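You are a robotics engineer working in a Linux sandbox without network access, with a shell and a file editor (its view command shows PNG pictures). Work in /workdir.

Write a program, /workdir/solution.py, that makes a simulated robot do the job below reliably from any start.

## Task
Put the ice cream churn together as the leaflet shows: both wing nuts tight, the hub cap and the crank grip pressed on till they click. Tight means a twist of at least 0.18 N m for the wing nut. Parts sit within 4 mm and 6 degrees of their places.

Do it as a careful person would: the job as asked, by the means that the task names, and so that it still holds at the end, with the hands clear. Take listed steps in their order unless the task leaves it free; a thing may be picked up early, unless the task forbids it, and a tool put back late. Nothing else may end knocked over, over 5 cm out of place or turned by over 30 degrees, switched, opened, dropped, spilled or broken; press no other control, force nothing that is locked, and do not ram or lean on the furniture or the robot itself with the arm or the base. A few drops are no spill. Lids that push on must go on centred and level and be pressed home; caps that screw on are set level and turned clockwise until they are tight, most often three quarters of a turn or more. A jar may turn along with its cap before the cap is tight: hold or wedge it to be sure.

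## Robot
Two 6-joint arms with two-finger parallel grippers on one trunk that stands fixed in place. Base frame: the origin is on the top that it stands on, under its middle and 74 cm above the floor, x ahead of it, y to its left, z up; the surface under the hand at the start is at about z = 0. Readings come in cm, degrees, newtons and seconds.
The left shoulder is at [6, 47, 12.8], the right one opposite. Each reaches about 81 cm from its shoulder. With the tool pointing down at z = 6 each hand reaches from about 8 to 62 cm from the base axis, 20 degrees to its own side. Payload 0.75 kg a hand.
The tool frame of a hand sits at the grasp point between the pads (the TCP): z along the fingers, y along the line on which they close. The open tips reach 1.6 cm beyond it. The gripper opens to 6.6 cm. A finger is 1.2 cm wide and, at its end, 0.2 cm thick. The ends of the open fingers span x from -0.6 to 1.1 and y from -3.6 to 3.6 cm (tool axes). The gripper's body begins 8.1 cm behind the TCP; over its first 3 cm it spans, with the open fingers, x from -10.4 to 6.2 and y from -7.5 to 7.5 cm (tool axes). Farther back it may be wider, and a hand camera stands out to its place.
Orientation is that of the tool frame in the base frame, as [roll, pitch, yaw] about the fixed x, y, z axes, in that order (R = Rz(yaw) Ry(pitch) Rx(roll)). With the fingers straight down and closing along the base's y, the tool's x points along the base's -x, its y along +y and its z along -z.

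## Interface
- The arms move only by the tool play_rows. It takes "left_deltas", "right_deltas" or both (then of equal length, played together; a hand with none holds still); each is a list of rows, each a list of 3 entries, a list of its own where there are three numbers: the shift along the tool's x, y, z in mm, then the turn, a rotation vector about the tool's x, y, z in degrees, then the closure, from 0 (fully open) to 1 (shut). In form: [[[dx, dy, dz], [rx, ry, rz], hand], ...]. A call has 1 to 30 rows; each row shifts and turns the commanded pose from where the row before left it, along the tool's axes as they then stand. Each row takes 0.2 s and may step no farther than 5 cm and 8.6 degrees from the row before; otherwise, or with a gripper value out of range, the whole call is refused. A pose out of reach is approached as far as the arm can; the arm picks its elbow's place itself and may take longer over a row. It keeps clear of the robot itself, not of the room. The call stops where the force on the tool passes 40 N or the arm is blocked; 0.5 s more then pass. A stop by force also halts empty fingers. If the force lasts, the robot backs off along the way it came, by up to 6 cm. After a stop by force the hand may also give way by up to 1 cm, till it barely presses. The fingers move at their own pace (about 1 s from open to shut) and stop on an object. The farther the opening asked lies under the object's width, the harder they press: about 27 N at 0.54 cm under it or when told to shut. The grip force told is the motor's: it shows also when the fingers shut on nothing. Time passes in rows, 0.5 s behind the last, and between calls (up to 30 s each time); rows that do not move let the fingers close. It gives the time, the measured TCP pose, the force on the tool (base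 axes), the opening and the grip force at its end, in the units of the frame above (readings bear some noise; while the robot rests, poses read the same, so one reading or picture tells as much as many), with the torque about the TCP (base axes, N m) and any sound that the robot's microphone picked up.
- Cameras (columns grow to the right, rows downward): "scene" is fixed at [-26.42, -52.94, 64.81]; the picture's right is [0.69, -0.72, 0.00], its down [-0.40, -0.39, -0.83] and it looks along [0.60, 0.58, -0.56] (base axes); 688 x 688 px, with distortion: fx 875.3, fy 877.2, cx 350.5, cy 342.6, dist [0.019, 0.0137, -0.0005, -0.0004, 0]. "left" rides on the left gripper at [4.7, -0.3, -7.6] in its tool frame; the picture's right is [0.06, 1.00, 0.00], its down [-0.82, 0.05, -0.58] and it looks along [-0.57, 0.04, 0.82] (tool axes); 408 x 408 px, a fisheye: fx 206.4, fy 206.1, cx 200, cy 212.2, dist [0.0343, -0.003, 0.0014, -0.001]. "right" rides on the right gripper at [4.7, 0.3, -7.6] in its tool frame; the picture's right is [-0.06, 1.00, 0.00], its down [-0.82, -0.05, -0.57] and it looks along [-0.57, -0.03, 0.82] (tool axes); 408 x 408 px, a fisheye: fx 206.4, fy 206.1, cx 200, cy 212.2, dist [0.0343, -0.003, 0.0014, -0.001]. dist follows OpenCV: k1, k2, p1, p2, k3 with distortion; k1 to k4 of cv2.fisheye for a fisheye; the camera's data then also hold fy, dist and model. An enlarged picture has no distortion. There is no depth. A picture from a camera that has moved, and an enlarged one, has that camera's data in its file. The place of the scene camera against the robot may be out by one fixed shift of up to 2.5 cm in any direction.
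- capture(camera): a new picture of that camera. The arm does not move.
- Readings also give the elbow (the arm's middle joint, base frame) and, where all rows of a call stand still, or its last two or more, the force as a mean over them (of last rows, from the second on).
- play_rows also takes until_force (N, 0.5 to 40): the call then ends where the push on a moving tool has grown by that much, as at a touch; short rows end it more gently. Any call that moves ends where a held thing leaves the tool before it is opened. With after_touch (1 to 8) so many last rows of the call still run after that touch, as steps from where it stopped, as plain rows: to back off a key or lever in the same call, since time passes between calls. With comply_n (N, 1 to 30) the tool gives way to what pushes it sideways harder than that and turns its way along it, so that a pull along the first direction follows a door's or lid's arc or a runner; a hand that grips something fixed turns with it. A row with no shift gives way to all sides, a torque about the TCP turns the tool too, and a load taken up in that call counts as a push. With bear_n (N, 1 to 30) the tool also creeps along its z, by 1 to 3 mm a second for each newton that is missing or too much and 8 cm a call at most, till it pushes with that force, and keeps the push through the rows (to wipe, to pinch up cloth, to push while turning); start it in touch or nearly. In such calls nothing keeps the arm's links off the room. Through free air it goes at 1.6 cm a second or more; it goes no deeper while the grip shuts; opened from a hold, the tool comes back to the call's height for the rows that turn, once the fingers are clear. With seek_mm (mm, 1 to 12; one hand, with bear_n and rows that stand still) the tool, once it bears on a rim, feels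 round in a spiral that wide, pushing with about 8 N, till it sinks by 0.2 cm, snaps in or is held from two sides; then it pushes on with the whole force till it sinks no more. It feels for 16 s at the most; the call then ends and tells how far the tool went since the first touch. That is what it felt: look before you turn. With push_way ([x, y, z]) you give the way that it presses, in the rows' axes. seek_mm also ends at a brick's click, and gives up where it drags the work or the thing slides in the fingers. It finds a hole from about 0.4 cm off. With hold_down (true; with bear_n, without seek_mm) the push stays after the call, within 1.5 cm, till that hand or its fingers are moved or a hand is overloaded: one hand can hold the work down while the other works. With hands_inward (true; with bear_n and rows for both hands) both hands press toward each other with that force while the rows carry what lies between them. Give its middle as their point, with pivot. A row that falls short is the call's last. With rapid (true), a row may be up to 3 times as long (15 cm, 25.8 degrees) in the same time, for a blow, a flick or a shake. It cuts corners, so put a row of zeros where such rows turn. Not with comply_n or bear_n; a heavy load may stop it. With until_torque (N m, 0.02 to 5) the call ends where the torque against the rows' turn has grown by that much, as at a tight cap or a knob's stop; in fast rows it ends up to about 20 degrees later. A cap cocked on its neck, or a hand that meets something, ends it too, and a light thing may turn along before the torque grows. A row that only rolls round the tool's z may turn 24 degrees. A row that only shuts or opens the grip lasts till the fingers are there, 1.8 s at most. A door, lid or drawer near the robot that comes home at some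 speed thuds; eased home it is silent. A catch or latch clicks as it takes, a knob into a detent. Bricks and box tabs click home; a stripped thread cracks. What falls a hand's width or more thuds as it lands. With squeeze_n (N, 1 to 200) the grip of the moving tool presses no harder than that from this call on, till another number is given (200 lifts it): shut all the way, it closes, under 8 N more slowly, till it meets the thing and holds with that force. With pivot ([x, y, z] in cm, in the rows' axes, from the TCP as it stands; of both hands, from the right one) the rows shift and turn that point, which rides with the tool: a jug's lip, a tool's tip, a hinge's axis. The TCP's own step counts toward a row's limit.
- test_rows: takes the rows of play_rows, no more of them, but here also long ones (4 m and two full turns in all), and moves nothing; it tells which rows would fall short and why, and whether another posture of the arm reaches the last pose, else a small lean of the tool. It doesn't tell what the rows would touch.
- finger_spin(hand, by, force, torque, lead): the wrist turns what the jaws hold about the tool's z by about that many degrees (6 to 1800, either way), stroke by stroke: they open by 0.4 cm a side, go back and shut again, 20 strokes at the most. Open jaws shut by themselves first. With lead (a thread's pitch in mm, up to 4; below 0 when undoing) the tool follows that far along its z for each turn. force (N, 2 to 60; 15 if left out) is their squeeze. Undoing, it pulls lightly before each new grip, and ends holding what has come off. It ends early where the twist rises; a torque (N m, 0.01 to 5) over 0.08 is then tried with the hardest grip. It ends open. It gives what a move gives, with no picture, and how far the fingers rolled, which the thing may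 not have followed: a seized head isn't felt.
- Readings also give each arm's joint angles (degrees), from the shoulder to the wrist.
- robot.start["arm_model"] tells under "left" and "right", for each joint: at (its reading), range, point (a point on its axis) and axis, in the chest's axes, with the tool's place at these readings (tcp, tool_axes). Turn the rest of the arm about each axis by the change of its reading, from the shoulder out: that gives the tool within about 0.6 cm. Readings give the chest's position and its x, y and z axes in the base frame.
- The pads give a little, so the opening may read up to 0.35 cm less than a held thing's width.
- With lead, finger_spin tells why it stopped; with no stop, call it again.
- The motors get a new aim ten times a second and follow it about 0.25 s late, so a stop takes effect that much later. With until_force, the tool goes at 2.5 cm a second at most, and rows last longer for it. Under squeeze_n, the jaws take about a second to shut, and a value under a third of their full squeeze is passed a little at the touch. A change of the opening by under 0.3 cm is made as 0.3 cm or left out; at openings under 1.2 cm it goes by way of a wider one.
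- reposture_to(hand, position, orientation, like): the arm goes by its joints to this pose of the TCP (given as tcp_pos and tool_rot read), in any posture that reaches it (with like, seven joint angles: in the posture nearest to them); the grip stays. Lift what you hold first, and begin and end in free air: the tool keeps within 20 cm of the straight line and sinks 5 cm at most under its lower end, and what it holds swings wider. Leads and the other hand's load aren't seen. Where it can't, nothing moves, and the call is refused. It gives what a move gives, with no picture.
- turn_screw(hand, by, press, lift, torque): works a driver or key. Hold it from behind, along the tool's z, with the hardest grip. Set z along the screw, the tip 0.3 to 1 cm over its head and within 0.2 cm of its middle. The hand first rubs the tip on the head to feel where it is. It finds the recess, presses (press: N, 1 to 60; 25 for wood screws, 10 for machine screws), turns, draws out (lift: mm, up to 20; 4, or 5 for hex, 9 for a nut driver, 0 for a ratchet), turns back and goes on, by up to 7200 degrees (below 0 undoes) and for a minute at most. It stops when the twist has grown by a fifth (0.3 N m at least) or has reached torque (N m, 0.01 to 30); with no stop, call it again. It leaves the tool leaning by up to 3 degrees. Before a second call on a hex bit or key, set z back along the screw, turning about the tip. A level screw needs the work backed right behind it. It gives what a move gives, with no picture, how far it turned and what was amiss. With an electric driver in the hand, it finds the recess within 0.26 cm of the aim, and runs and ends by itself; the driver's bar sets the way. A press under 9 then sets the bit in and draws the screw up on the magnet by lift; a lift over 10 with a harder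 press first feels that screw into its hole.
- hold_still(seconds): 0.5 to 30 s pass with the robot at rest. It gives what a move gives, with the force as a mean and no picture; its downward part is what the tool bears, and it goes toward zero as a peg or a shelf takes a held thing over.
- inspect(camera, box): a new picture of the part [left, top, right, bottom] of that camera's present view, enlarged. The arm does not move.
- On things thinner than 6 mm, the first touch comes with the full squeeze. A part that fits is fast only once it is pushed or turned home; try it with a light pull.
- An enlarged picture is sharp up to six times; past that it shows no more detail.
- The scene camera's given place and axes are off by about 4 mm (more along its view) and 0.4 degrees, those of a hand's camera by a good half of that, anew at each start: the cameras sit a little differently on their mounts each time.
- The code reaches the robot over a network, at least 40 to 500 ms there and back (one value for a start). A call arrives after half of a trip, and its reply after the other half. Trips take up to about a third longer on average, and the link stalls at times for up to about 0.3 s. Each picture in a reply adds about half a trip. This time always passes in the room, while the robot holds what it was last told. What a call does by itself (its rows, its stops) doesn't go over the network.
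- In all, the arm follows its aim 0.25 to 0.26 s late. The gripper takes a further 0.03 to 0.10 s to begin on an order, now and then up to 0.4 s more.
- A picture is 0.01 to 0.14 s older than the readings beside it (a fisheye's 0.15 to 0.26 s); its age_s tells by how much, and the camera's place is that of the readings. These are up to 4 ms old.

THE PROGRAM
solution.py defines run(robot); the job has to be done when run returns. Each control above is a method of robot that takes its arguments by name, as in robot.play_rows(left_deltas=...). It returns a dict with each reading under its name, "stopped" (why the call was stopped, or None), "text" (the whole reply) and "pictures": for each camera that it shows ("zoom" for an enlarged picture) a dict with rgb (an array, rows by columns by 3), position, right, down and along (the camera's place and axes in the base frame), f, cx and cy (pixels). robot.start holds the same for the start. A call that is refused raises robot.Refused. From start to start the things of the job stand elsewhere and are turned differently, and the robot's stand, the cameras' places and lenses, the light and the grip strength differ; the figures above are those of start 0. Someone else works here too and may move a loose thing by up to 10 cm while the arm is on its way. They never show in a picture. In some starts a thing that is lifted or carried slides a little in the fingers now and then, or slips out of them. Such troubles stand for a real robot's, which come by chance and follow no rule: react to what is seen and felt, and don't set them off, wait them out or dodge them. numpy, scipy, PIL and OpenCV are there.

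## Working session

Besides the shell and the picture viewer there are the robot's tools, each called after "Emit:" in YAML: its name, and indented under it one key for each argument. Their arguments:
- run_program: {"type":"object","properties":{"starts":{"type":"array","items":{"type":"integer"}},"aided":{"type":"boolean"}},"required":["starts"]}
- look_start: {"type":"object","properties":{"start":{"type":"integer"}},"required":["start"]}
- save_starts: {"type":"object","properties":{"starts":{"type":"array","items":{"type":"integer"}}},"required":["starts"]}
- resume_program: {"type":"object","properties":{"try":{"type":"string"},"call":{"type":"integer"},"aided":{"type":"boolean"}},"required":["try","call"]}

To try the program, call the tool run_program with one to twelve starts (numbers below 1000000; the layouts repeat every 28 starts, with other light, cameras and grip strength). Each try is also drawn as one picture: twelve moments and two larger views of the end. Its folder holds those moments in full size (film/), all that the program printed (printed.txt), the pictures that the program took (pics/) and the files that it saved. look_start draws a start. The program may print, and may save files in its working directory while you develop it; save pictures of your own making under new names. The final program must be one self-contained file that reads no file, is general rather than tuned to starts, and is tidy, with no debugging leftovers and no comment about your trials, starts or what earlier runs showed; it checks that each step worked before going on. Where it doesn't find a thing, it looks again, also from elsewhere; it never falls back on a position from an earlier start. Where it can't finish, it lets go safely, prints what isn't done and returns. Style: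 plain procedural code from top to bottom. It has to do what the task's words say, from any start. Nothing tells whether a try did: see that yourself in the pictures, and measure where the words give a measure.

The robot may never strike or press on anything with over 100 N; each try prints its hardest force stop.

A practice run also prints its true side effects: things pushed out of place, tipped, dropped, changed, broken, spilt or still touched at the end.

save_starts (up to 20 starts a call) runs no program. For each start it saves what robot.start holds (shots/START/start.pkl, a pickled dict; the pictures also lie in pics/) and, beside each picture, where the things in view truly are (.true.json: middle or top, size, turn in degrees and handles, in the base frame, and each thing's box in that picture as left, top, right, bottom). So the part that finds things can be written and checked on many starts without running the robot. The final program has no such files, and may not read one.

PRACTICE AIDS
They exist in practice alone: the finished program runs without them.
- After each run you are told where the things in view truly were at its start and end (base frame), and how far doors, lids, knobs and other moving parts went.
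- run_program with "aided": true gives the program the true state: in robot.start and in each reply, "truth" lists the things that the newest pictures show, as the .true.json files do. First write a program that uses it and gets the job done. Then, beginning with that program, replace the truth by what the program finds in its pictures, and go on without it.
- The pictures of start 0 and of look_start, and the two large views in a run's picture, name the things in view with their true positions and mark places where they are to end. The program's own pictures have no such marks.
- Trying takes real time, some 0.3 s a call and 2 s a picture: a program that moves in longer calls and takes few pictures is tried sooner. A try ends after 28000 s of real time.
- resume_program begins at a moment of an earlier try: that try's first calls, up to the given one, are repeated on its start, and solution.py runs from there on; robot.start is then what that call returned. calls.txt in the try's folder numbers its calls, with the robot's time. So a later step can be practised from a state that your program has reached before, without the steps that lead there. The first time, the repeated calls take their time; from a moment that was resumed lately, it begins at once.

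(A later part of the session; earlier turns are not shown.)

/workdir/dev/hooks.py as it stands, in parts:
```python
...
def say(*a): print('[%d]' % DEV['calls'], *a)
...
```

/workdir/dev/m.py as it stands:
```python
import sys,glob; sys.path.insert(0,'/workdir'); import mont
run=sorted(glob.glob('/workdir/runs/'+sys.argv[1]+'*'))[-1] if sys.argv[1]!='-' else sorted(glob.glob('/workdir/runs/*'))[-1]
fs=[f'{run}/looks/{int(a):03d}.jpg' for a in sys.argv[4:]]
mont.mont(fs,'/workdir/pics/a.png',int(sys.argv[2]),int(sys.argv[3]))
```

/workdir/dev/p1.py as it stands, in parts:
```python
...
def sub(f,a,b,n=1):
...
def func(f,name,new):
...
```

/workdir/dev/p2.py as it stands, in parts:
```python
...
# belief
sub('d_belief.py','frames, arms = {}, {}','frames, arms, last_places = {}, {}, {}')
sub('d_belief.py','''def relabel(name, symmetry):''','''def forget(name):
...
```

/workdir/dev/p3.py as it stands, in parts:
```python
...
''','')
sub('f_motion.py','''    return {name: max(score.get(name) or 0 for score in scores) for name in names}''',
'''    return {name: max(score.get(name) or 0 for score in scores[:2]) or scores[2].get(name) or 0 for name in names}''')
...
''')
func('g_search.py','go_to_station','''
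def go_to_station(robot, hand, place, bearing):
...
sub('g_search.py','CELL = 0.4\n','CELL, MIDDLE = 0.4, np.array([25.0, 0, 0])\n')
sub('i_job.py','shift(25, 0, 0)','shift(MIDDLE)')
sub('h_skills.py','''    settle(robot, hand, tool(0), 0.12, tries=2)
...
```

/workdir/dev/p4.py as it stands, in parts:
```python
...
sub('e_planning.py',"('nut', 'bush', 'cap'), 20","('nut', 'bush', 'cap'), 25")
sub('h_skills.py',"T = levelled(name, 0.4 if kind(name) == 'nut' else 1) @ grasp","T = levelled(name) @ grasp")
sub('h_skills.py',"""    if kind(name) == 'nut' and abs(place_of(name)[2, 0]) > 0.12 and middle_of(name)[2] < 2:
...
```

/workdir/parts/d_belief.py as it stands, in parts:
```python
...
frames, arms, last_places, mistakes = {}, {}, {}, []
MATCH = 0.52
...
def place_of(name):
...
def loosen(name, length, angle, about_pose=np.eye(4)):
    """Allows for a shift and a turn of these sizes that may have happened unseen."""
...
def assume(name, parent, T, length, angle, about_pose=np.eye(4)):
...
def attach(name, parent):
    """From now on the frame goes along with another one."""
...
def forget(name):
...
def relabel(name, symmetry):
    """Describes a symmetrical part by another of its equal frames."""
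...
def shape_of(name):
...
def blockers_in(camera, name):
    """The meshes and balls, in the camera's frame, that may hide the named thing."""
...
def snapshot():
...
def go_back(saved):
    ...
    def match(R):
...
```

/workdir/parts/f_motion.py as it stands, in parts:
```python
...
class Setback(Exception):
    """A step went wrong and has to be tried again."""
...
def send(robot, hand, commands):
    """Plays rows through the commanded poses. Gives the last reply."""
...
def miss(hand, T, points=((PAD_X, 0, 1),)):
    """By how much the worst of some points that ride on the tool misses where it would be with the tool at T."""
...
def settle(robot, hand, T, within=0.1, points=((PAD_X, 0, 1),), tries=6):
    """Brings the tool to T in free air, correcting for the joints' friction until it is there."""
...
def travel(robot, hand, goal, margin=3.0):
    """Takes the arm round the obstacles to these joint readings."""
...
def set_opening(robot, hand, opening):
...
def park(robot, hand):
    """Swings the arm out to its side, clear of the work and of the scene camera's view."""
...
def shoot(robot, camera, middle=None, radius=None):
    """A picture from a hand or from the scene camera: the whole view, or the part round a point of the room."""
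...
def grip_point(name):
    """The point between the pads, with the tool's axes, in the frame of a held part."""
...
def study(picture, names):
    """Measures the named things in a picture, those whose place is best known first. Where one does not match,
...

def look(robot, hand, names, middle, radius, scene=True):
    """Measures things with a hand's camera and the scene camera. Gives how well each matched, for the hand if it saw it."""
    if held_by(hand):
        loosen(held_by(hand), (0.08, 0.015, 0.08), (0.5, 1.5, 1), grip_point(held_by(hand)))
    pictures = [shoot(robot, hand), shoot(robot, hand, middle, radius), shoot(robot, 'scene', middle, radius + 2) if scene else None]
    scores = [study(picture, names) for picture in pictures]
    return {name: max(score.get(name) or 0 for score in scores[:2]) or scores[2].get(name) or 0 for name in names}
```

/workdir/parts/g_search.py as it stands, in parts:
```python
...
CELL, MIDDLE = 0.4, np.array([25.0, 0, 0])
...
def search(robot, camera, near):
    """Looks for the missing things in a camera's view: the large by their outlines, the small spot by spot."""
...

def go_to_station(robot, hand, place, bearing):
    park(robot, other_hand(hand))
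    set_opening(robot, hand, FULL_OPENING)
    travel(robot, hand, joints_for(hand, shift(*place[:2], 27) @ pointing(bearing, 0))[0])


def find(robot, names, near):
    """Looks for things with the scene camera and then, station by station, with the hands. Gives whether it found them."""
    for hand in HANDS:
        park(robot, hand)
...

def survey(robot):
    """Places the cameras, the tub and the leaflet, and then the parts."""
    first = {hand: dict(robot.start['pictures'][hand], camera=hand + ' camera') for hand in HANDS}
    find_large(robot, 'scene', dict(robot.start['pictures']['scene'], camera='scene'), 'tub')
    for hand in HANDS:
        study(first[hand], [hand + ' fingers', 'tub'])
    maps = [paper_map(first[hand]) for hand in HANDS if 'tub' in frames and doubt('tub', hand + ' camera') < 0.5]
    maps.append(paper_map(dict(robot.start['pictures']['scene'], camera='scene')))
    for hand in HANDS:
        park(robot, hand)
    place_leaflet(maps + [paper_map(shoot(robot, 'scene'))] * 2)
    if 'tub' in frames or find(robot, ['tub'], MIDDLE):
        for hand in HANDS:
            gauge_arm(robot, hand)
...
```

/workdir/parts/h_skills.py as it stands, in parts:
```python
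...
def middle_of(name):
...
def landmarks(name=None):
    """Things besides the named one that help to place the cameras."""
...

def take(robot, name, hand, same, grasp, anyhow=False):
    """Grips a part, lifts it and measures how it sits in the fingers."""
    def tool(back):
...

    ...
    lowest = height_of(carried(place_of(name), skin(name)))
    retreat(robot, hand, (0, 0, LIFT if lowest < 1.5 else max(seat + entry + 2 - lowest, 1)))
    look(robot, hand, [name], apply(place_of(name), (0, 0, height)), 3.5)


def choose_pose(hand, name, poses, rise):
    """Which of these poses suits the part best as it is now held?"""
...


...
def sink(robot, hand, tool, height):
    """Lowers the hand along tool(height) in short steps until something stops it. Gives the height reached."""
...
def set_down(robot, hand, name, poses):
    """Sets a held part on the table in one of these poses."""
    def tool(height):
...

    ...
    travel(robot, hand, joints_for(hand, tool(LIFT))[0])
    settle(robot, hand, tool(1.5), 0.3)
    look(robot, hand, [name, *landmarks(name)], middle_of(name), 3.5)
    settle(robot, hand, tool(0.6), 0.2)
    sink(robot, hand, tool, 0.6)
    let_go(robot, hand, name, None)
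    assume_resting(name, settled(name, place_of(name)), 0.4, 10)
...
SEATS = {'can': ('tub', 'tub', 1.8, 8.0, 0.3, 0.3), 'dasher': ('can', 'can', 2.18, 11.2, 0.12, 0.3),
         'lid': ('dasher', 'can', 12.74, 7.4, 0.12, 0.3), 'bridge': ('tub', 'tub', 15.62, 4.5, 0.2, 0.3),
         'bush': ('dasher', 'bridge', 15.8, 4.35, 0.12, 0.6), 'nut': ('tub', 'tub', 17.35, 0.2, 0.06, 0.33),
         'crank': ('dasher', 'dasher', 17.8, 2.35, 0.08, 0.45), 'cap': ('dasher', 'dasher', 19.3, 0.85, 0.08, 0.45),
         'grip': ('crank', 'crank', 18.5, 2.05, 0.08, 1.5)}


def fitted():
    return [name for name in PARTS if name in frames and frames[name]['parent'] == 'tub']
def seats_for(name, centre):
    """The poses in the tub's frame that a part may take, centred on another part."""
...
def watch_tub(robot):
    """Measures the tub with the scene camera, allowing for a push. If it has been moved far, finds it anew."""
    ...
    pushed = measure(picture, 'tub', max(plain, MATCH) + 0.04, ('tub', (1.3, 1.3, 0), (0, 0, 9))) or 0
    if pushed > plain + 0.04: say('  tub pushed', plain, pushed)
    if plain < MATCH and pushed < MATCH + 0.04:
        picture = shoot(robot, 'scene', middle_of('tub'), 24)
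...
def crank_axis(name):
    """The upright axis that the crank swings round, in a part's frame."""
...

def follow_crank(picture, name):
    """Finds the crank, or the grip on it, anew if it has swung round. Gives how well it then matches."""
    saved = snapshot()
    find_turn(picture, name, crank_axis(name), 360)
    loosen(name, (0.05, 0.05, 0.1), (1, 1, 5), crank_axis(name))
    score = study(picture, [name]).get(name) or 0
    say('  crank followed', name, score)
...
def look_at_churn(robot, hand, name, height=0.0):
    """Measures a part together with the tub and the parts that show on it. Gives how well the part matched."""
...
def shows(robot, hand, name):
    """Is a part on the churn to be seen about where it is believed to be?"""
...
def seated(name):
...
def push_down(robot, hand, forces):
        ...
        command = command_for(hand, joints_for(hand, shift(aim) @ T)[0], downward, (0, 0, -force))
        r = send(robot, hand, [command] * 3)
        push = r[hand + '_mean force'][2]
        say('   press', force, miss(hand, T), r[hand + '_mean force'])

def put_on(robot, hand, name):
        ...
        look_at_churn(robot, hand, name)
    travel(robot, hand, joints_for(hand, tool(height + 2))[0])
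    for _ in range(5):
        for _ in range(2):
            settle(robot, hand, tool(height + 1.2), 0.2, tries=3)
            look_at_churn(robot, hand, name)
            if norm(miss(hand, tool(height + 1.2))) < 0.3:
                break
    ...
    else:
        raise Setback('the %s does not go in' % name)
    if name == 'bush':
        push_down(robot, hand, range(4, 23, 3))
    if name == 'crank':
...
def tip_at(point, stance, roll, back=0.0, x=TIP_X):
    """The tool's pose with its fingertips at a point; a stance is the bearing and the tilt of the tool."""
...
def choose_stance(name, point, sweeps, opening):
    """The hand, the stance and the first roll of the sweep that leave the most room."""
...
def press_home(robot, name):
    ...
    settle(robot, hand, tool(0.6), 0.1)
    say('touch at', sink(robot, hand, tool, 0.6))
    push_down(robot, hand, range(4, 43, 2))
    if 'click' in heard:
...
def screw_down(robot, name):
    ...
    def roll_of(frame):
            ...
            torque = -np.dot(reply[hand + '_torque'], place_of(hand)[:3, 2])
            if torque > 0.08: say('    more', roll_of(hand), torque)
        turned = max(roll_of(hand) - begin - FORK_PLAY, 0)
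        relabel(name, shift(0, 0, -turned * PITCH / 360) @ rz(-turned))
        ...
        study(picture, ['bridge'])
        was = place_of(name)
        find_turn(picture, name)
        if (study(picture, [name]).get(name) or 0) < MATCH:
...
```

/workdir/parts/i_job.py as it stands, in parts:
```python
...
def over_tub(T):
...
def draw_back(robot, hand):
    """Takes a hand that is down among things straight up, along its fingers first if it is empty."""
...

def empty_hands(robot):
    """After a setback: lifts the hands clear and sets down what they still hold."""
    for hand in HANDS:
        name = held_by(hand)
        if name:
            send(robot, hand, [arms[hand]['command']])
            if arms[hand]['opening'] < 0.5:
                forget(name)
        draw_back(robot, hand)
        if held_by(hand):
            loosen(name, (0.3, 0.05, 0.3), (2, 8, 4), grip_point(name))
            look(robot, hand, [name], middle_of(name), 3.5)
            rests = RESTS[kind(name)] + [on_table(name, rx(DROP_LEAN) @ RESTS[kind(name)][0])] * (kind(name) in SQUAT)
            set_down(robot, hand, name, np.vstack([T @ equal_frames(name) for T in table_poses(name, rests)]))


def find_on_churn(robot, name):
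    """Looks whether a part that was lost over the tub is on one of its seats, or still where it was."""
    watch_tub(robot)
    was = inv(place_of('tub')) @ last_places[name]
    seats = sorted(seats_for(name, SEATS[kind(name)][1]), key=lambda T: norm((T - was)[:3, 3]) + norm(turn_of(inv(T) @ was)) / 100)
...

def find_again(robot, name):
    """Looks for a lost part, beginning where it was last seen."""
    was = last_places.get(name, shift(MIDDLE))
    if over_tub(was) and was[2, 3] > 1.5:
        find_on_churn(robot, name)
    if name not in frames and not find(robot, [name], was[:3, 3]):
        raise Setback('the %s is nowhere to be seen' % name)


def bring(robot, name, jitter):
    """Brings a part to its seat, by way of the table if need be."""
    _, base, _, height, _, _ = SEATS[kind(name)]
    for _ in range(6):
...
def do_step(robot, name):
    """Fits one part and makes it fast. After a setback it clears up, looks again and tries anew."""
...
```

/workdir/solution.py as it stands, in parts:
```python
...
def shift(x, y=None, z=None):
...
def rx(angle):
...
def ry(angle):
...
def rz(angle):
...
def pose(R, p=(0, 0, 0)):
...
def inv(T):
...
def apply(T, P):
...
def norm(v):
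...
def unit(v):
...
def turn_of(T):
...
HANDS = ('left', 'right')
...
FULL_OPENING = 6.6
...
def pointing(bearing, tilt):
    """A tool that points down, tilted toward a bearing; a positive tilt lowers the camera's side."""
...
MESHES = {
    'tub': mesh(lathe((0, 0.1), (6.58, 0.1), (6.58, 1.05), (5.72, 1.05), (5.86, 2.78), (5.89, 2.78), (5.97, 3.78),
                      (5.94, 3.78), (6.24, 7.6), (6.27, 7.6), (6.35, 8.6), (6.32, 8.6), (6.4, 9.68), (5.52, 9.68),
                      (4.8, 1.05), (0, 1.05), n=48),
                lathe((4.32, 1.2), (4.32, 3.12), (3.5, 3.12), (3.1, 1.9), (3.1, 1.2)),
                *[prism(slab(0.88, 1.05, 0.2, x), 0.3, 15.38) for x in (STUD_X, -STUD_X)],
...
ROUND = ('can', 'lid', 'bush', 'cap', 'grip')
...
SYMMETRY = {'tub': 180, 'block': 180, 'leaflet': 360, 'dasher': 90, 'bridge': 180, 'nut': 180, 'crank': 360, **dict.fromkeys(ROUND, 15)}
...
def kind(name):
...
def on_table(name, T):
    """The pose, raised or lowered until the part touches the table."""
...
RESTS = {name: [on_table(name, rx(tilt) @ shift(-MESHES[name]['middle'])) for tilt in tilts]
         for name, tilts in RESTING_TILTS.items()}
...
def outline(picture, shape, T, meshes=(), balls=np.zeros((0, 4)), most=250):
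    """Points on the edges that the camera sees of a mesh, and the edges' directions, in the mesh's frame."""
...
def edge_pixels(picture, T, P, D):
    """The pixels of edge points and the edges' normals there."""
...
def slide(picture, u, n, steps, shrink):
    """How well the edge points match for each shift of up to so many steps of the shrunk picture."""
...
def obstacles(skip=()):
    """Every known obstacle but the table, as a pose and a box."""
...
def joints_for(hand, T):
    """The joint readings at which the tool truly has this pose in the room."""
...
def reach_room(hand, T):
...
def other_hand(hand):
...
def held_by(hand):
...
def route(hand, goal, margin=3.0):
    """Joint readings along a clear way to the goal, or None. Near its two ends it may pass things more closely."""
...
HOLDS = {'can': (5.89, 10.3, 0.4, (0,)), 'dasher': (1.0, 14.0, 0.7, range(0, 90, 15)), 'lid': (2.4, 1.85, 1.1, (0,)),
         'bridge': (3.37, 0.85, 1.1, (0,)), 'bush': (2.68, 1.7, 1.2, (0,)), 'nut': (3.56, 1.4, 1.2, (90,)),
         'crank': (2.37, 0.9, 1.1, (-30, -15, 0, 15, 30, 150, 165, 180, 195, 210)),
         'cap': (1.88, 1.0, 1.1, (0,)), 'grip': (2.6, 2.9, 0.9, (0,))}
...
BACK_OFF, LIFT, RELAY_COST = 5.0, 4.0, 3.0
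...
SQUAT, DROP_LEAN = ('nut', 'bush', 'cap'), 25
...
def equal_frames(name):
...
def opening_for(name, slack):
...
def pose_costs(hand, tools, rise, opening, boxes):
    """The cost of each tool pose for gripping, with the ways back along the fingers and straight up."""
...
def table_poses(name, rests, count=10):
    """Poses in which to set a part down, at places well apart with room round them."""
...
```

```bash
cd /workdir && ls runs | tail -15; grep -n "plan dasher" runs/040_start70/log.txt; awk '/plan dasher/{c++} c==1' runs/040_start70/log.txt | head -70 | cut -c1-170; ls runs/040_start70 | head -30
```

```text
036_start65
036_start66
037_start56
038_start56
039_start56
040_start63
040_start67
040_start68
040_start69
040_start70
040_start71
040_start72
040_start73
040_start74
040_start75
145:[145] plan dasher left tilt 28 None
237:[293] plan dasher left tilt 28 None
249:[310] plan dasher left tilt 45 None
308:[399] plan dasher left tilt 36 None
394:[530] plan dasher left tilt 28 None
412:[559] plan dasher right tilt -80 [ 16.98 -22.     2.53]
430:[594] plan dasher right tilt -38 None
572:[788] plan dasher right tilt 20 None
641:[891] plan dasher right tilt 28 None
[145] plan dasher left tilt 28 None
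[150]   pic 74 left camera f206 dasher 0.64 block 0.78 tub 0.63 bridge 0.69
[150]   pic 75 left camera f702 dasher 0.58 block 0.72
[150]   pic 76 scene f3955 block 0.72 dasher 0.67
[154]   pic 77 left camera f206 dasher 0.64 block 0.77 tub 0.60
[154]   pic 78 left camera f585 dasher 0.57 block 0.77 bridge 0.82
[164]   pic 79 left camera f206 dasher 0.38
[164]   pic 80 left camera f461 
[164]   pic 81 scene f3969 dasher 0.38
[165]   pic 82 scene f2621 tub 0.72
[170]   pic 83 scene f2621 tub 0.66
[173]   pic 84 left camera f206 tub 0.60 bridge 0.79 can 0.32 dasher 0.30
[173]   pic 85 left camera f666 can 0.12
[173]   pic 86 scene f3941 tub 0.56 can 0.12
[177]   pic 87 scene f2621 tub 0.70
[180]   pic 88 left camera f206 tub 0.59 bridge 0.78 can 0.27 dasher 0.38
[180]   pic 89 left camera f665 can 0.08
[180]   pic 90 scene f3977 tub 0.60 can 0.19
[183]    lined [-0.14  0.08  0.18]
[187]    lined [-0.05  0.09  0.12]
[188]    sink 10.95 [-0.03 -0.17  0.4 ] 16.76
[189]    felt round 11.346276483792785 -> 11.0640708701318
[190]    sink 10.46 [-0.17  0.24  0.6 ] 11.84
[191]    felt round 11.06392709438469 -> 10.944016716301073
[191]   stopped at 10.944016716301073
[191]    truth dasher [15.5, -3.9, 19.7] yaw 25.0 tilt 20 | belief-truth [ 1.54 -1.83  2.42] yaw -63 tilt 0.3
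[195]   pic 91 scene f2621 tub 0.69
[198]   pic 92 left camera f206 tub 0.62 bridge 0.78 can 0.28 dasher 0.38
[198]   pic 93 left camera f665 can 0.11
[198]   pic 94 scene f3949 tub 0.58 can 0.19
[200]   pic 95 scene f2621 tub 0.68
[203]   pic 96 left camera f206 tub 0.61 bridge 0.78 can 0.30 dasher 0.41
[203]   pic 97 left camera f665 can 0.11
[203]   pic 98 scene f3941 tub 0.59 can 0.15
[206]    lined [-0.09 -0.01  0.05]
[210]    lined [-0.09  0.01  0.01]
[214]    lined [-0.09 -0.1   0.15]
[215]    sink 10.69 [-0.16 -0.01  0.51] 4.43
[216]    felt round 11.203380573173147 -> 10.653324604256676
[217]    sink 10.05 [-0.13 -0.02  0.56] 4.71
[218]    felt round 10.613706995105453 -> 10.534064578783436
[218]   stopped at 10.534064578783436
[218]    truth dasher [16.2, -3.3, 19.5] yaw 27.0 tilt 23 | belief-truth [ 1.38 -2.48  2.21] yaw -63 tilt 0.2
[220]   pic 99 scene f2621 tub 0.68
[223]   pic 100 left camera f206 tub 0.57 bridge 0.77 can 0.32 dasher 0.42
[223]   pic 101 left camera f665 can 0.14
[223]   pic 102 scene f3941 tub 0.59 can 0.11
[226]    lined [-0.12 -0.05 -0.05]
[230]    lined [-0.05  0.    0.01]
[231]    sink 10.28 [-0.06  0.01  0.26] 2.69
[232]    sink 9.68 [ 0.   -0.12  0.75] 6.64
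[233]    felt round 10.438076236390065 -> 10.377952058098787
[233]   stopped at 10.377952058098787
[233]    truth dasher [16.3, -3.3, 19.3] yaw 27.0 tilt 23 | belief-truth [ 1.35 -2.49  2.26] yaw -63 tilt 0.2
[235]   pic 103 scene f2621 tub 0.68
[238]   pic 104 left camera f206 tub 0.57 bridge 0.77 can 0.29 dasher 0.41
[238]   pic 105 left camera f665 can 0.14
[238]   pic 106 scene f3941 tub 0.60 can 0.11
[241]    lined [-0.02 -0.05  0.02]
[242]    sink 10.13 [-0.05  0.03  0.29] 2.8
[243]    sink 9.53 [-0.03  0.05  0.88] 5.13
[244]    felt round 10.409716339505366 -> 10.379681177234893
[244]   stopped at 10.379681177234893
[244]    truth dasher [16.4, -3.3, 19.3] yaw 27.0 tilt 23 | belief-truth [ 1.29 -2.44  2.26] yaw -63 tilt 0.1
[248]   pic 107 scene f2621 tub 0.67
[251]   pic 108 left camera f206 tub 0.56 bridge 0.78 can 0.28 dasher 0.41
[251]   pic 109 left camera f665 can 0.16
[251]   pic 110 scene f3941 tub 0.60 can 0.11
[253]   pic 111 scene f2621 tub 0.68
[256]   pic 112 left camera f206 tub 0.57 bridge 0.77 can 0.30 dasher 0.41
calls.txt
ck_can_done.pkl
ck_can_on.pkl
ck_end.pkl
ck_survey.pkl
film
film.png
log.txt
looks
pics
printed.txt
solution.py
```

```bash
cd /workdir && python dev/m.py 040_start70 3 500 77 79 80 81 84 86; ls runs/040_start70/pics | sed -n 1,12p; ls runs/040_start70/pics | wc -l; sed -n 155,175p runs/040_start70/calls.txt | cut -c1-200
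```

```text
000_left.json
000_left.png
000_right.json
000_right.png
000_scene.json
000_scene.png
001_zoom.json
001_zoom.png
007_scene.json
007_scene.png
012_left.json
012_left.png
724
155 233.9 s play_rows
156 235.3 s play_rows
157 236.6 s play_rows
158 237.8 s play_rows
159 239.0 s play_rows
160 240.3 s play_rows
161 242.3 s play_rows
162 242.4 s capture
163 242.6 s inspect
164 242.8 s inspect
165 243.3 s inspect
166 248.2 s play_rows
167 249.6 s play_rows
168 251.0 s play_rows
169 252.5 s play_rows
170 252.6 s inspect
171 253.1 s capture
172 253.2 s inspect
173 253.4 s inspect
174 255.8 s play_rows
175 257.0 s play_rows
```

View /workdir/pics/a.png

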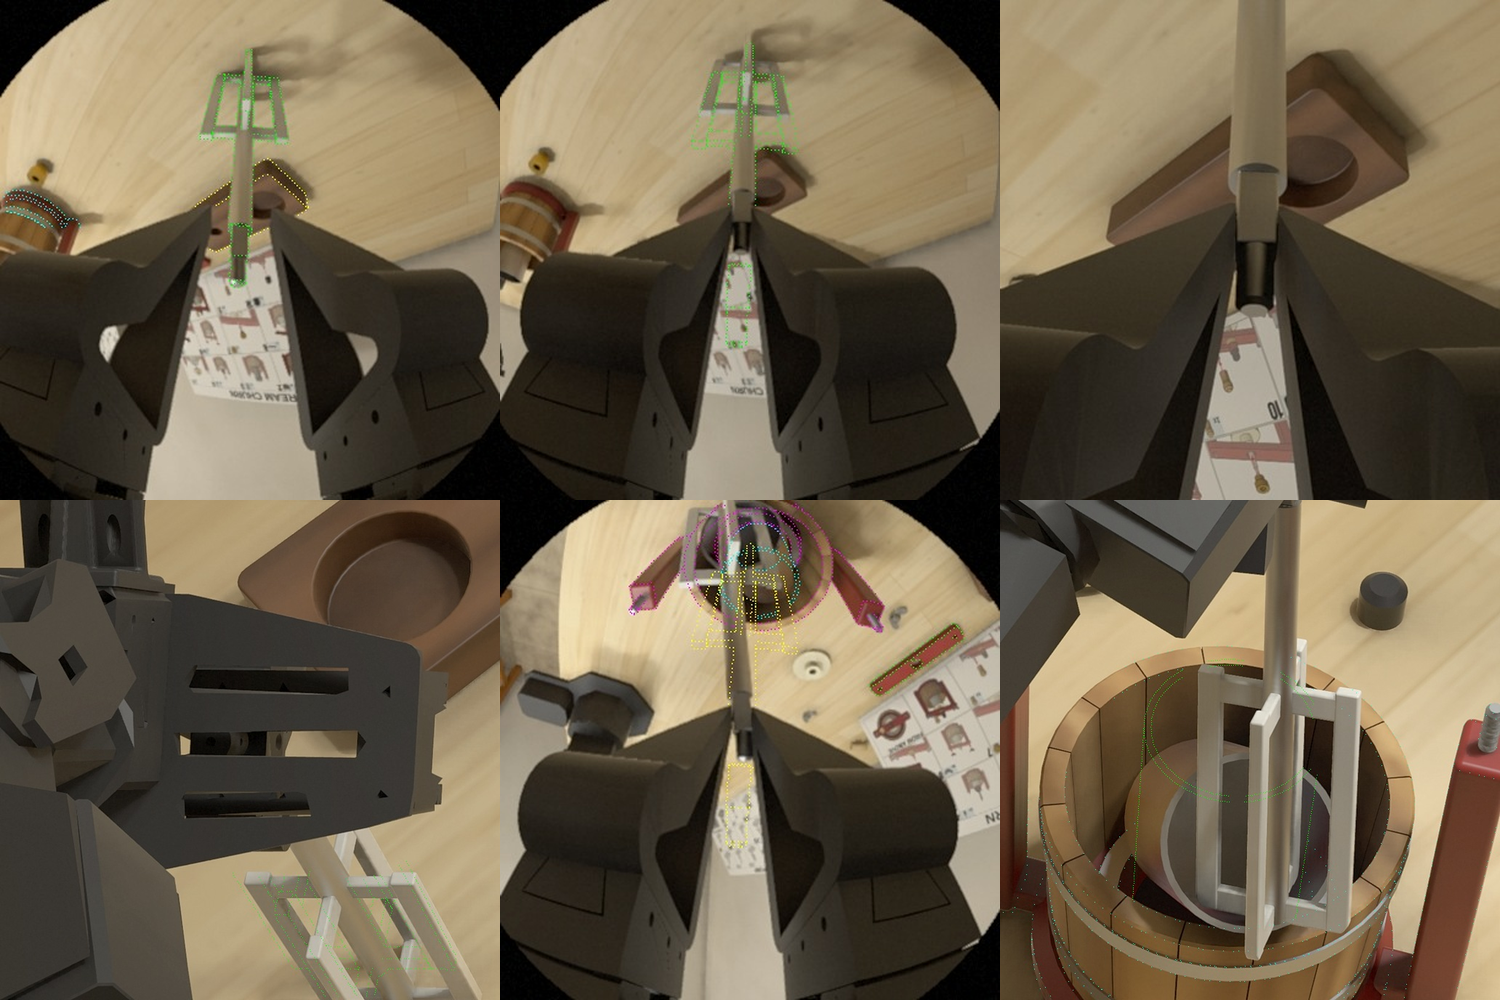

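```bash
cd /workdir && cat > dev/held.py <<'E'
import sys,glob,re,collections
import numpy as np
S=collections.defaultdict(list)
for d in sorted(sum((glob.glob('/workdir/runs/'+p+'_*') for p in sys.argv[1:]),[])):
    cur=None; looks=collections.OrderedDict()
    for l in open(d+'/log.txt'):
        m=re.match(r'\[(\d+)\] plan (.*?) (left|right) tilt',l)
        if m: cur=m.group(2); phase=0; start=int(m.group(1)); continue
        if l.startswith('Setback') or 'checkpoint' in l or 'stopped at' in l or 'sink' in l and phase>0: cur=None
        m=re.match(r'\[(\d+)\]   pic (\d+) (scene|left camera|right camera) f(\d+) ?(.*)',l)
        if m and cur:
            sc=dict((a.strip(),float(b)) for a,b in re.findall(r'([a-z ]+) (\d\.\d\d)',m.group(5)))
            key=(int(m.group(1)),cur,start)
            looks.setdefault(key,[]).append((m.group(3),sc.get(cur),len(sc),m.group(2)))
            if len(looks[key])>=2 and sum(k[2]==start and len(v)>1 for k,v in looks.items())>=3: phase=1
    n=collections.Counter()
    for (c,name,start),v in looks.items():
        if len(v)<2: continue
        n[start]+=1
        if n[start]>=3:
            s=[x[1] or 0 for x in v]
            S[name.split()[-1]].append((max(s),max(s[:2]),d.split('/')[-1],c,n[start],v[0][3],s))
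for k,v in S.items():
    a=np.array([x[0] for x in v]); print(k,len(a),np.percentile(a,[2,10,25,50]).round(2), np.percentile([x[1] for x in v],[2,10,25,50]).round(2))
    for x in sorted(v)[:9]:
        if x[0]<0.56: print('    ',x[2:])
E
python dev/held.py 036 040
```

```text
can 43 [0.74 0.75 0.77 0.78] [0.72 0.74 0.76 0.78]
dasher 52 [0.38 0.62 0.64 0.66] [0.38 0.55 0.63 0.65]
     ('040_start70', 173, 4, '84', [0.3, 0, 0])
     ('040_start70', 164, 3, '79', [0.38, 0, 0.38])
     ('040_start70', 180, 5, '88', [0.38, 0, 0])
     ('040_start70', 549, 3, '221', [0.46, 0, 0.47])
     ('040_start70', 579, 3, '234', [0.55, 0, 0])
lid 35 [0.59 0.62 0.64 0.68] [0.56 0.59 0.63 0.66]
bridge 54 [0.8  0.81 0.83 0.83] [0.79 0.81 0.82 0.83]
bush 35 [0.75 0.76 0.77 0.78] [0.73 0.74 0.76 0.78]
nut 118 [0.66 0.69 0.72 0.74] [0.65 0.67 0.71 0.73]
crank 42 [0.67 0.7  0.72 0.78] [0.67 0.69 0.72 0.75]
cap 35 [0.74 0.76 0.78 0.79] [0.72 0.74 0.77 0.79]
grip 53 [0.66 0.67 0.7  0.74] [0.57 0.63 0.68 0.71]
```

```bash
cd /workdir && cp -r parts parts_bak_040 && cat > dev/p20.py <<'E'
from p1 import *
# --- dev statements on lines of their own
sub('h_skills.py',"    if pushed > plain + 0.04: say('  tub pushed', plain, pushed)\n","    if pushed > plain + 0.04: say('  tub pushed', plain, pushed)  # dev\n")
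sub('h_skills.py',"""        r = send(robot, hand, [command] * 3)
        push = r[hand + '_mean force'][2]
        say('   press', force, miss(hand, T), r[hand + '_mean force'])""","""        push = send(robot, hand, [command] * 3)[hand + '_mean force'][2]
        say('   press', force, miss(hand, T), push)""")
sub('h_skills.py',"    say('touch at', sink(robot, hand, tool, 0.6))\n","    sink(robot, hand, tool, 0.6)\n")
sub('h_skills.py',"            if torque > 0.08: say('    more', roll_of(hand), torque)\n","            if torque > 0.08: say('    more', roll_of(hand), torque)  # dev\n")
sub('h_skills.py',"        was = place_of(name)\n        find_turn","        was = place_of(name)  # dev\n        find_turn")
# --- hypotheses
func('d_belief.py','find_turn','''
def try_moves(picture, name, moves):
    """Shifts the belief of a part by that one of some moves, in its own frame, after which its outline matches best."""
    def match(move):
        P, D = outline(picture, shape_of(name), T @ move, *blockers, most=80)
        return slide(picture, *edge_pixels(picture, T @ move, P, D), 5, shrink).max() if len(P) > 12 else 0

    if picture is not None:
        T, blockers = inv(place_of(picture['camera'])) @ place_of(name), blockers_in(picture['camera'], name)
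        shrink = int(np.clip(picture['f'] / norm(T[:3, 3]) * shape_of(name)['radius'] / 25, 1, 8))
        relabel(name, max(moves, key=match))


def find_turn(picture, name):
    if kind(name) not in ROUND:
        try_moves(picture, name, rz(np.arange(0, SYMMETRY[kind(name)], 7.5)))
''')
sub('f_motion.py','''def look(robot, hand, names''','''def catch_up(picture, name, moves, *slack):
    """Finds a part anew that has made about one of these moves. Gives how well it then matches, or 0."""
    saved = snapshot()
    try_moves(picture, name, moves)
    loosen(name, *slack)
    score = study(picture, [name]).get(name) or 0
    say('  caught up', name, score)
    return score if score > MATCH + 0.05 else go_back(saved) or 0


def look(robot, hand, names''')
func('h_skills.py','follow_crank','''
def follow_crank(picture, name):
    """Finds the crank, or the grip on it, anew if it has swung round. Gives how well it then matches."""
    axis = crank_axis(name)
    return catch_up(picture, name, axis @ rz(np.arange(0, 360, 7.5)) @ inv(axis), (0.05, 0.05, 0.1), (1, 1, 5), axis)
''')
# --- the hold
sub('h_skills.py','''def take(robot, name, hand''','''def watch_load(robot, hand, name):
    """Measures how a part sits in the fingers, between which it may have slid or swung. Gives whether it was seen."""
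    if look(robot, hand, [name], apply(place_of(name), (0, 0, HOLDS[kind(name)][1])), 3.5)[name] >= MATCH:
        return True
    pads, down = grip_point(name), unit(place_of(hand)[2, :3] * (-1, 0, -1))
    slides = [pads @ ry(angle) @ shift(way * down) @ inv(pads) for angle in range(-40, 41, 10) for way in np.arange(0, 4, 0.5)]
    radius = 2 + MESHES[kind(name)]['radius']
    return any(catch_up(shoot(robot, camera, middle_of(name), radius), name, slides, 0.4, (4, 4, 10), pads) for camera in (hand, 'scene'))


def check_hold(robot, hand, name):
    """Makes sure that a part is still held about as it was."""
    pads = grip_point(name)
    if not watch_load(robot, hand, name) or norm((grip_point(name) - pads)[:3, 3]) > 1:
        raise Setback('the %s has slid in the fingers' % name)


def take(robot, name, hand''')
sub('h_skills.py',"""max(seat + entry + 2 - lowest, 1)))
    look(robot, hand, [name], apply(place_of(name), (0, 0, height)), 3.5)
""","""max(seat + entry + 2 - lowest, 1)))
    say('  held', arms[hand]['opening'])
    check_hold(robot, hand, name)
""")
sub('h_skills.py',"""    settle(robot, hand, tool(1.5), 0.3)
    look(robot, hand, [name, *landmarks(name)], middle_of(name), 3.5)
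    settle(robot, hand, tool(0.6), 0.2)
    sink(robot, hand, tool, 0.6)
""","""    if watch_load(robot, hand, name):
        settle(robot, hand, tool(1.5), 0.3)
        look(robot, hand, [name, *landmarks(name)], middle_of(name), 3.5)
        settle(robot, hand, tool(0.6), 0.2)
        sink(robot, hand, tool, 0.6)
    else:
        sink(robot, hand, tool, LIFT)
""")
sub('h_skills.py',"""    travel(robot, hand, joints_for(hand, tool(height + 2))[0])
    for _ in range(5):
        for _ in range(2):
            settle(robot, hand, tool(height + 1.2), 0.2, tries=3)
            look_at_churn(robot, hand, name)
""","""    above = max(rise for rise in (2, 3, 4, 5) if rise == 2 or reach_room(hand, tool(height + rise)) > 1)
    travel(robot, hand, joints_for(hand, tool(height + above))[0])
    check_hold(robot, hand, name)
    for _ in range(5):
        for _ in range(2):
            settle(robot, hand, tool(height + 1.2), 0.2, tries=3)
            if look_at_churn(robot, hand, name) < MATCH:
                check_hold(robot, hand, name)
""")
sub('h_skills.py',"""    else:
        raise Setback('the %s does not go in' % name)
""","""    else:
        if name in BENEATH:
            forget(BENEATH[name])
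        raise Setback('the %s does not go in' % name)
""")
sub('h_skills.py',"""'grip': ('crank', 'crank', 18.5, 2.05, 0.08, 1.5)}
""","""'grip': ('crank', 'crank', 18.5, 2.05, 0.08, 1.5)}
# Where a part does not go in, the loose one beneath it may have been knocked askew and is looked for anew.
BENEATH = {'dasher': 'can', 'lid': 'dasher', 'bridge': 'lid', 'bush': 'bridge', 'cap': 'crank'}
""")
func('i_job.py','empty_hands','''
def empty_hands(robot):
    """After a setback: lifts the hands clear and sets down what they still hold, at worst just as it hangs."""
    for hand in HANDS:
        name = held_by(hand)
        if name:
            send(robot, hand, [arms[hand]['command']])
            say('  opening', arms[hand]['opening'])
            if arms[hand]['opening'] < 0.2:
                forget(name)
        draw_back(robot, hand)
        if held_by(hand):
            loosen(name, (0.3, 0.05, 0.3), (2, 8, 4), grip_point(name))
            watch_load(robot, hand, name)
            rests = RESTS[kind(name)] + [on_table(name, rx(DROP_LEAN) @ RESTS[kind(name)][0])] * (kind(name) in SQUAT)
            poses = np.vstack([T @ equal_frames(name) for T in table_poses(name, rests)])
            if not np.isfinite(setting_costs(hand, name, poses, LIFT).min()):
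                poses = np.array(table_poses(name, [on_table(name, pose(place_of(name)))]))
            set_down(robot, hand, name, poses)
''')
func('h_skills.py','choose_pose','''
def setting_costs(hand, name, poses, rise):
    """The cost of setting a part down in each of these poses, as it is now held."""
    tools = poses @ inv(frames[name]['pose'])
    costs = pose_costs(hand, tools, rise, opening_for(name, 1.0), obstacles([name]))
    return costs + np.abs(joints_for(hand, tools)[0] - arms[hand]['joints'])[:, 5] / 400


def choose_pose(hand, name, poses, rise):
    costs = setting_costs(hand, name, poses, rise)
    if not np.isfinite(costs.min()):
        raise Setback('the %s cannot be set down as it is held' % name)
    return costs.argmin()
''')
func('i_job.py','find_on_churn','''
def find_on_churn(robot, name, askew):
    """Looks whether a part that was lost over the tub is on its seat or still where it was; or else askew above its seat."""
    watch_tub(robot)
    _, base, _, entry, _, _ = SEATS[kind(name)]
    was = inv(place_of('tub')) @ last_places[name]
    seat = min(seats_for(name, base), key=lambda T: norm((T - was)[:3, 3]) + norm(turn_of(inv(T) @ was)) / 100)
    leans = [shift(0, 0, z) @ rz(way) @ rx(tilt) @ rz(-way) for z in np.arange(0, entry + 1) for way in range(0, 360, 30) for tilt in (8, 16, 24)]
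    for T in [seat] if askew else [seat, was]:
        point = apply(place_of('tub') @ T, (0, 0, 0)) * (1, 1, 0) + (0, 0, 23)
        hand, stance, roll = choose_stance(name, point, np.array([[-90], [0], [90]]), FULL_OPENING)
        park(robot, other_hand(hand))
        set_opening(robot, hand, FULL_OPENING)
        travel(robot, hand, joints_for(hand, tip_at(point, stance, roll))[0])
        look(robot, hand, landmarks(), middle_of('tub'), 10)
        assume(name, 'tub', T, (0.15, 0.15, 0.4), 4)
        for camera in ('scene', hand) if askew else ():
            if catch_up(shoot(robot, camera, middle_of(name), 3 + MESHES[kind(name)]['radius']), name, leans, 0.6, 4):
                break
        if shows(robot, hand, name):
            return seated(name) or attach(name, None)
        del frames[name]
''')
func('i_job.py','find_again','''
def find_again(robot, name):
    """Looks for a lost part, beginning where it was last seen."""
    was = last_places.get(name, shift(MIDDLE))
    on_churn = over_tub(was) and was[2, 3] > 1.5
    if on_churn:
        find_on_churn(robot, name, askew=False)
    if name not in frames and not find(robot, [name], was[:3, 3]) and on_churn:
        find_on_churn(robot, name, askew=True)
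    if name not in frames:
        raise Setback('the %s is nowhere to be seen' % name)
''')
sub('i_job.py',"""                empty_hands(robot)
            if name not in frames:
""","""                empty_hands(robot)
            if name in BENEATH and BENEATH[name] not in fitted() and not do_step(robot, BENEATH[name]):
                return False
            if name not in frames:
""")
sub('i_job.py',"""    survey(robot)
    left""","""    try:
        survey(robot)
    except (Setback, robot.Refused) as trouble:
        print('Setback in looking round: %s.' % trouble)
    left""")
func('g_search.py','go_to_station','''
def go_to_station(robot, hand, place, bearing):
    """Takes a hand to a place above the table, to look down from there. It stays where it is if there is no way."""
    park(robot, other_hand(hand))
    set_opening(robot, hand, FULL_OPENING)
    goal = joints_for(hand, shift(*place[:2], 27) @ pointing(bearing, 0))[0]
    if route(hand, goal, 1.5):
        travel(robot, hand, goal)
''')
E
cd dev && python p20.py && cd .. && cat > build.py <<'E'
import sys,glob,json,re
src=''.join(open(f).read() for f in sorted(glob.glob('/workdir/parts/*.py')))
mode=sys.argv[1] if len(sys.argv)>1 else 'final'
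if mode!='final':
    cfg={}
    for a in sys.argv[2:]:
        k,v=a.split('=',1)
        try: cfg[k]=json.loads(v)
        except Exception: cfg[k]=v
    json.dump(cfg,open('/workdir/dev/cfg.json','w'))
    src+=open('/workdir/dev/hooks.py').read()+open('/workdir/dev/common.py').read()+open(f'/workdir/dev/{mode}.py').read()
else:
    src=''.join(l for l in src.splitlines(True) if not re.match(r'\s*(say|against_truth|checkpoint|debug_picture)\(',l) and not l.rstrip().endswith('# dev'))
    assert not re.search(r'\b(say|against_truth|checkpoint|debug_picture)\(',src)
open('/workdir/solution.py','w').write(src)
compile(src,'solution.py','exec'); print('built',mode,src.count('\n'),'lines')
E
python build.py && python -m pyflakes solution.py; grep -n "wing_down\|def table_poses" parts/*.py | head; sed -n 1,20p dev/lib.py
```

```text
built final 2098 lines
parts/e_planning.py:158:def wing_down(name):
parts/e_planning.py:200:def table_poses(name, rests, count=10):
parts/e_planning.py:225:    here = costs_at(levelled(name)) + wing_down(name) * slant_costs(place_of(name))
parts/h_skills.py:55:    if wing_down(name):
import glob
exec(''.join(open(f).read() for f in sorted(glob.glob('/workdir/parts/*.py')))+open('/workdir/dev/hooks.py').read())
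sys.path.insert(0,'/workdir'); import mont
def load_start(s):
    st=pickle.load(open(f'/workdir/shots/{s}/start.pkl','rb')); th=[]
    for c in ('scene','left','right'):
        for t in json.load(open(f'/workdir/shots/{s}/pics/000_{c}.true.json'))['things']:
            if not any(t['centre']==u['centre'] for u in th): th.append(t)
    return st,th
python3.13: No module named pyflakes
```

```bash
cd /workdir && python build.py xr
```

```text
built xr 2241 lines
```

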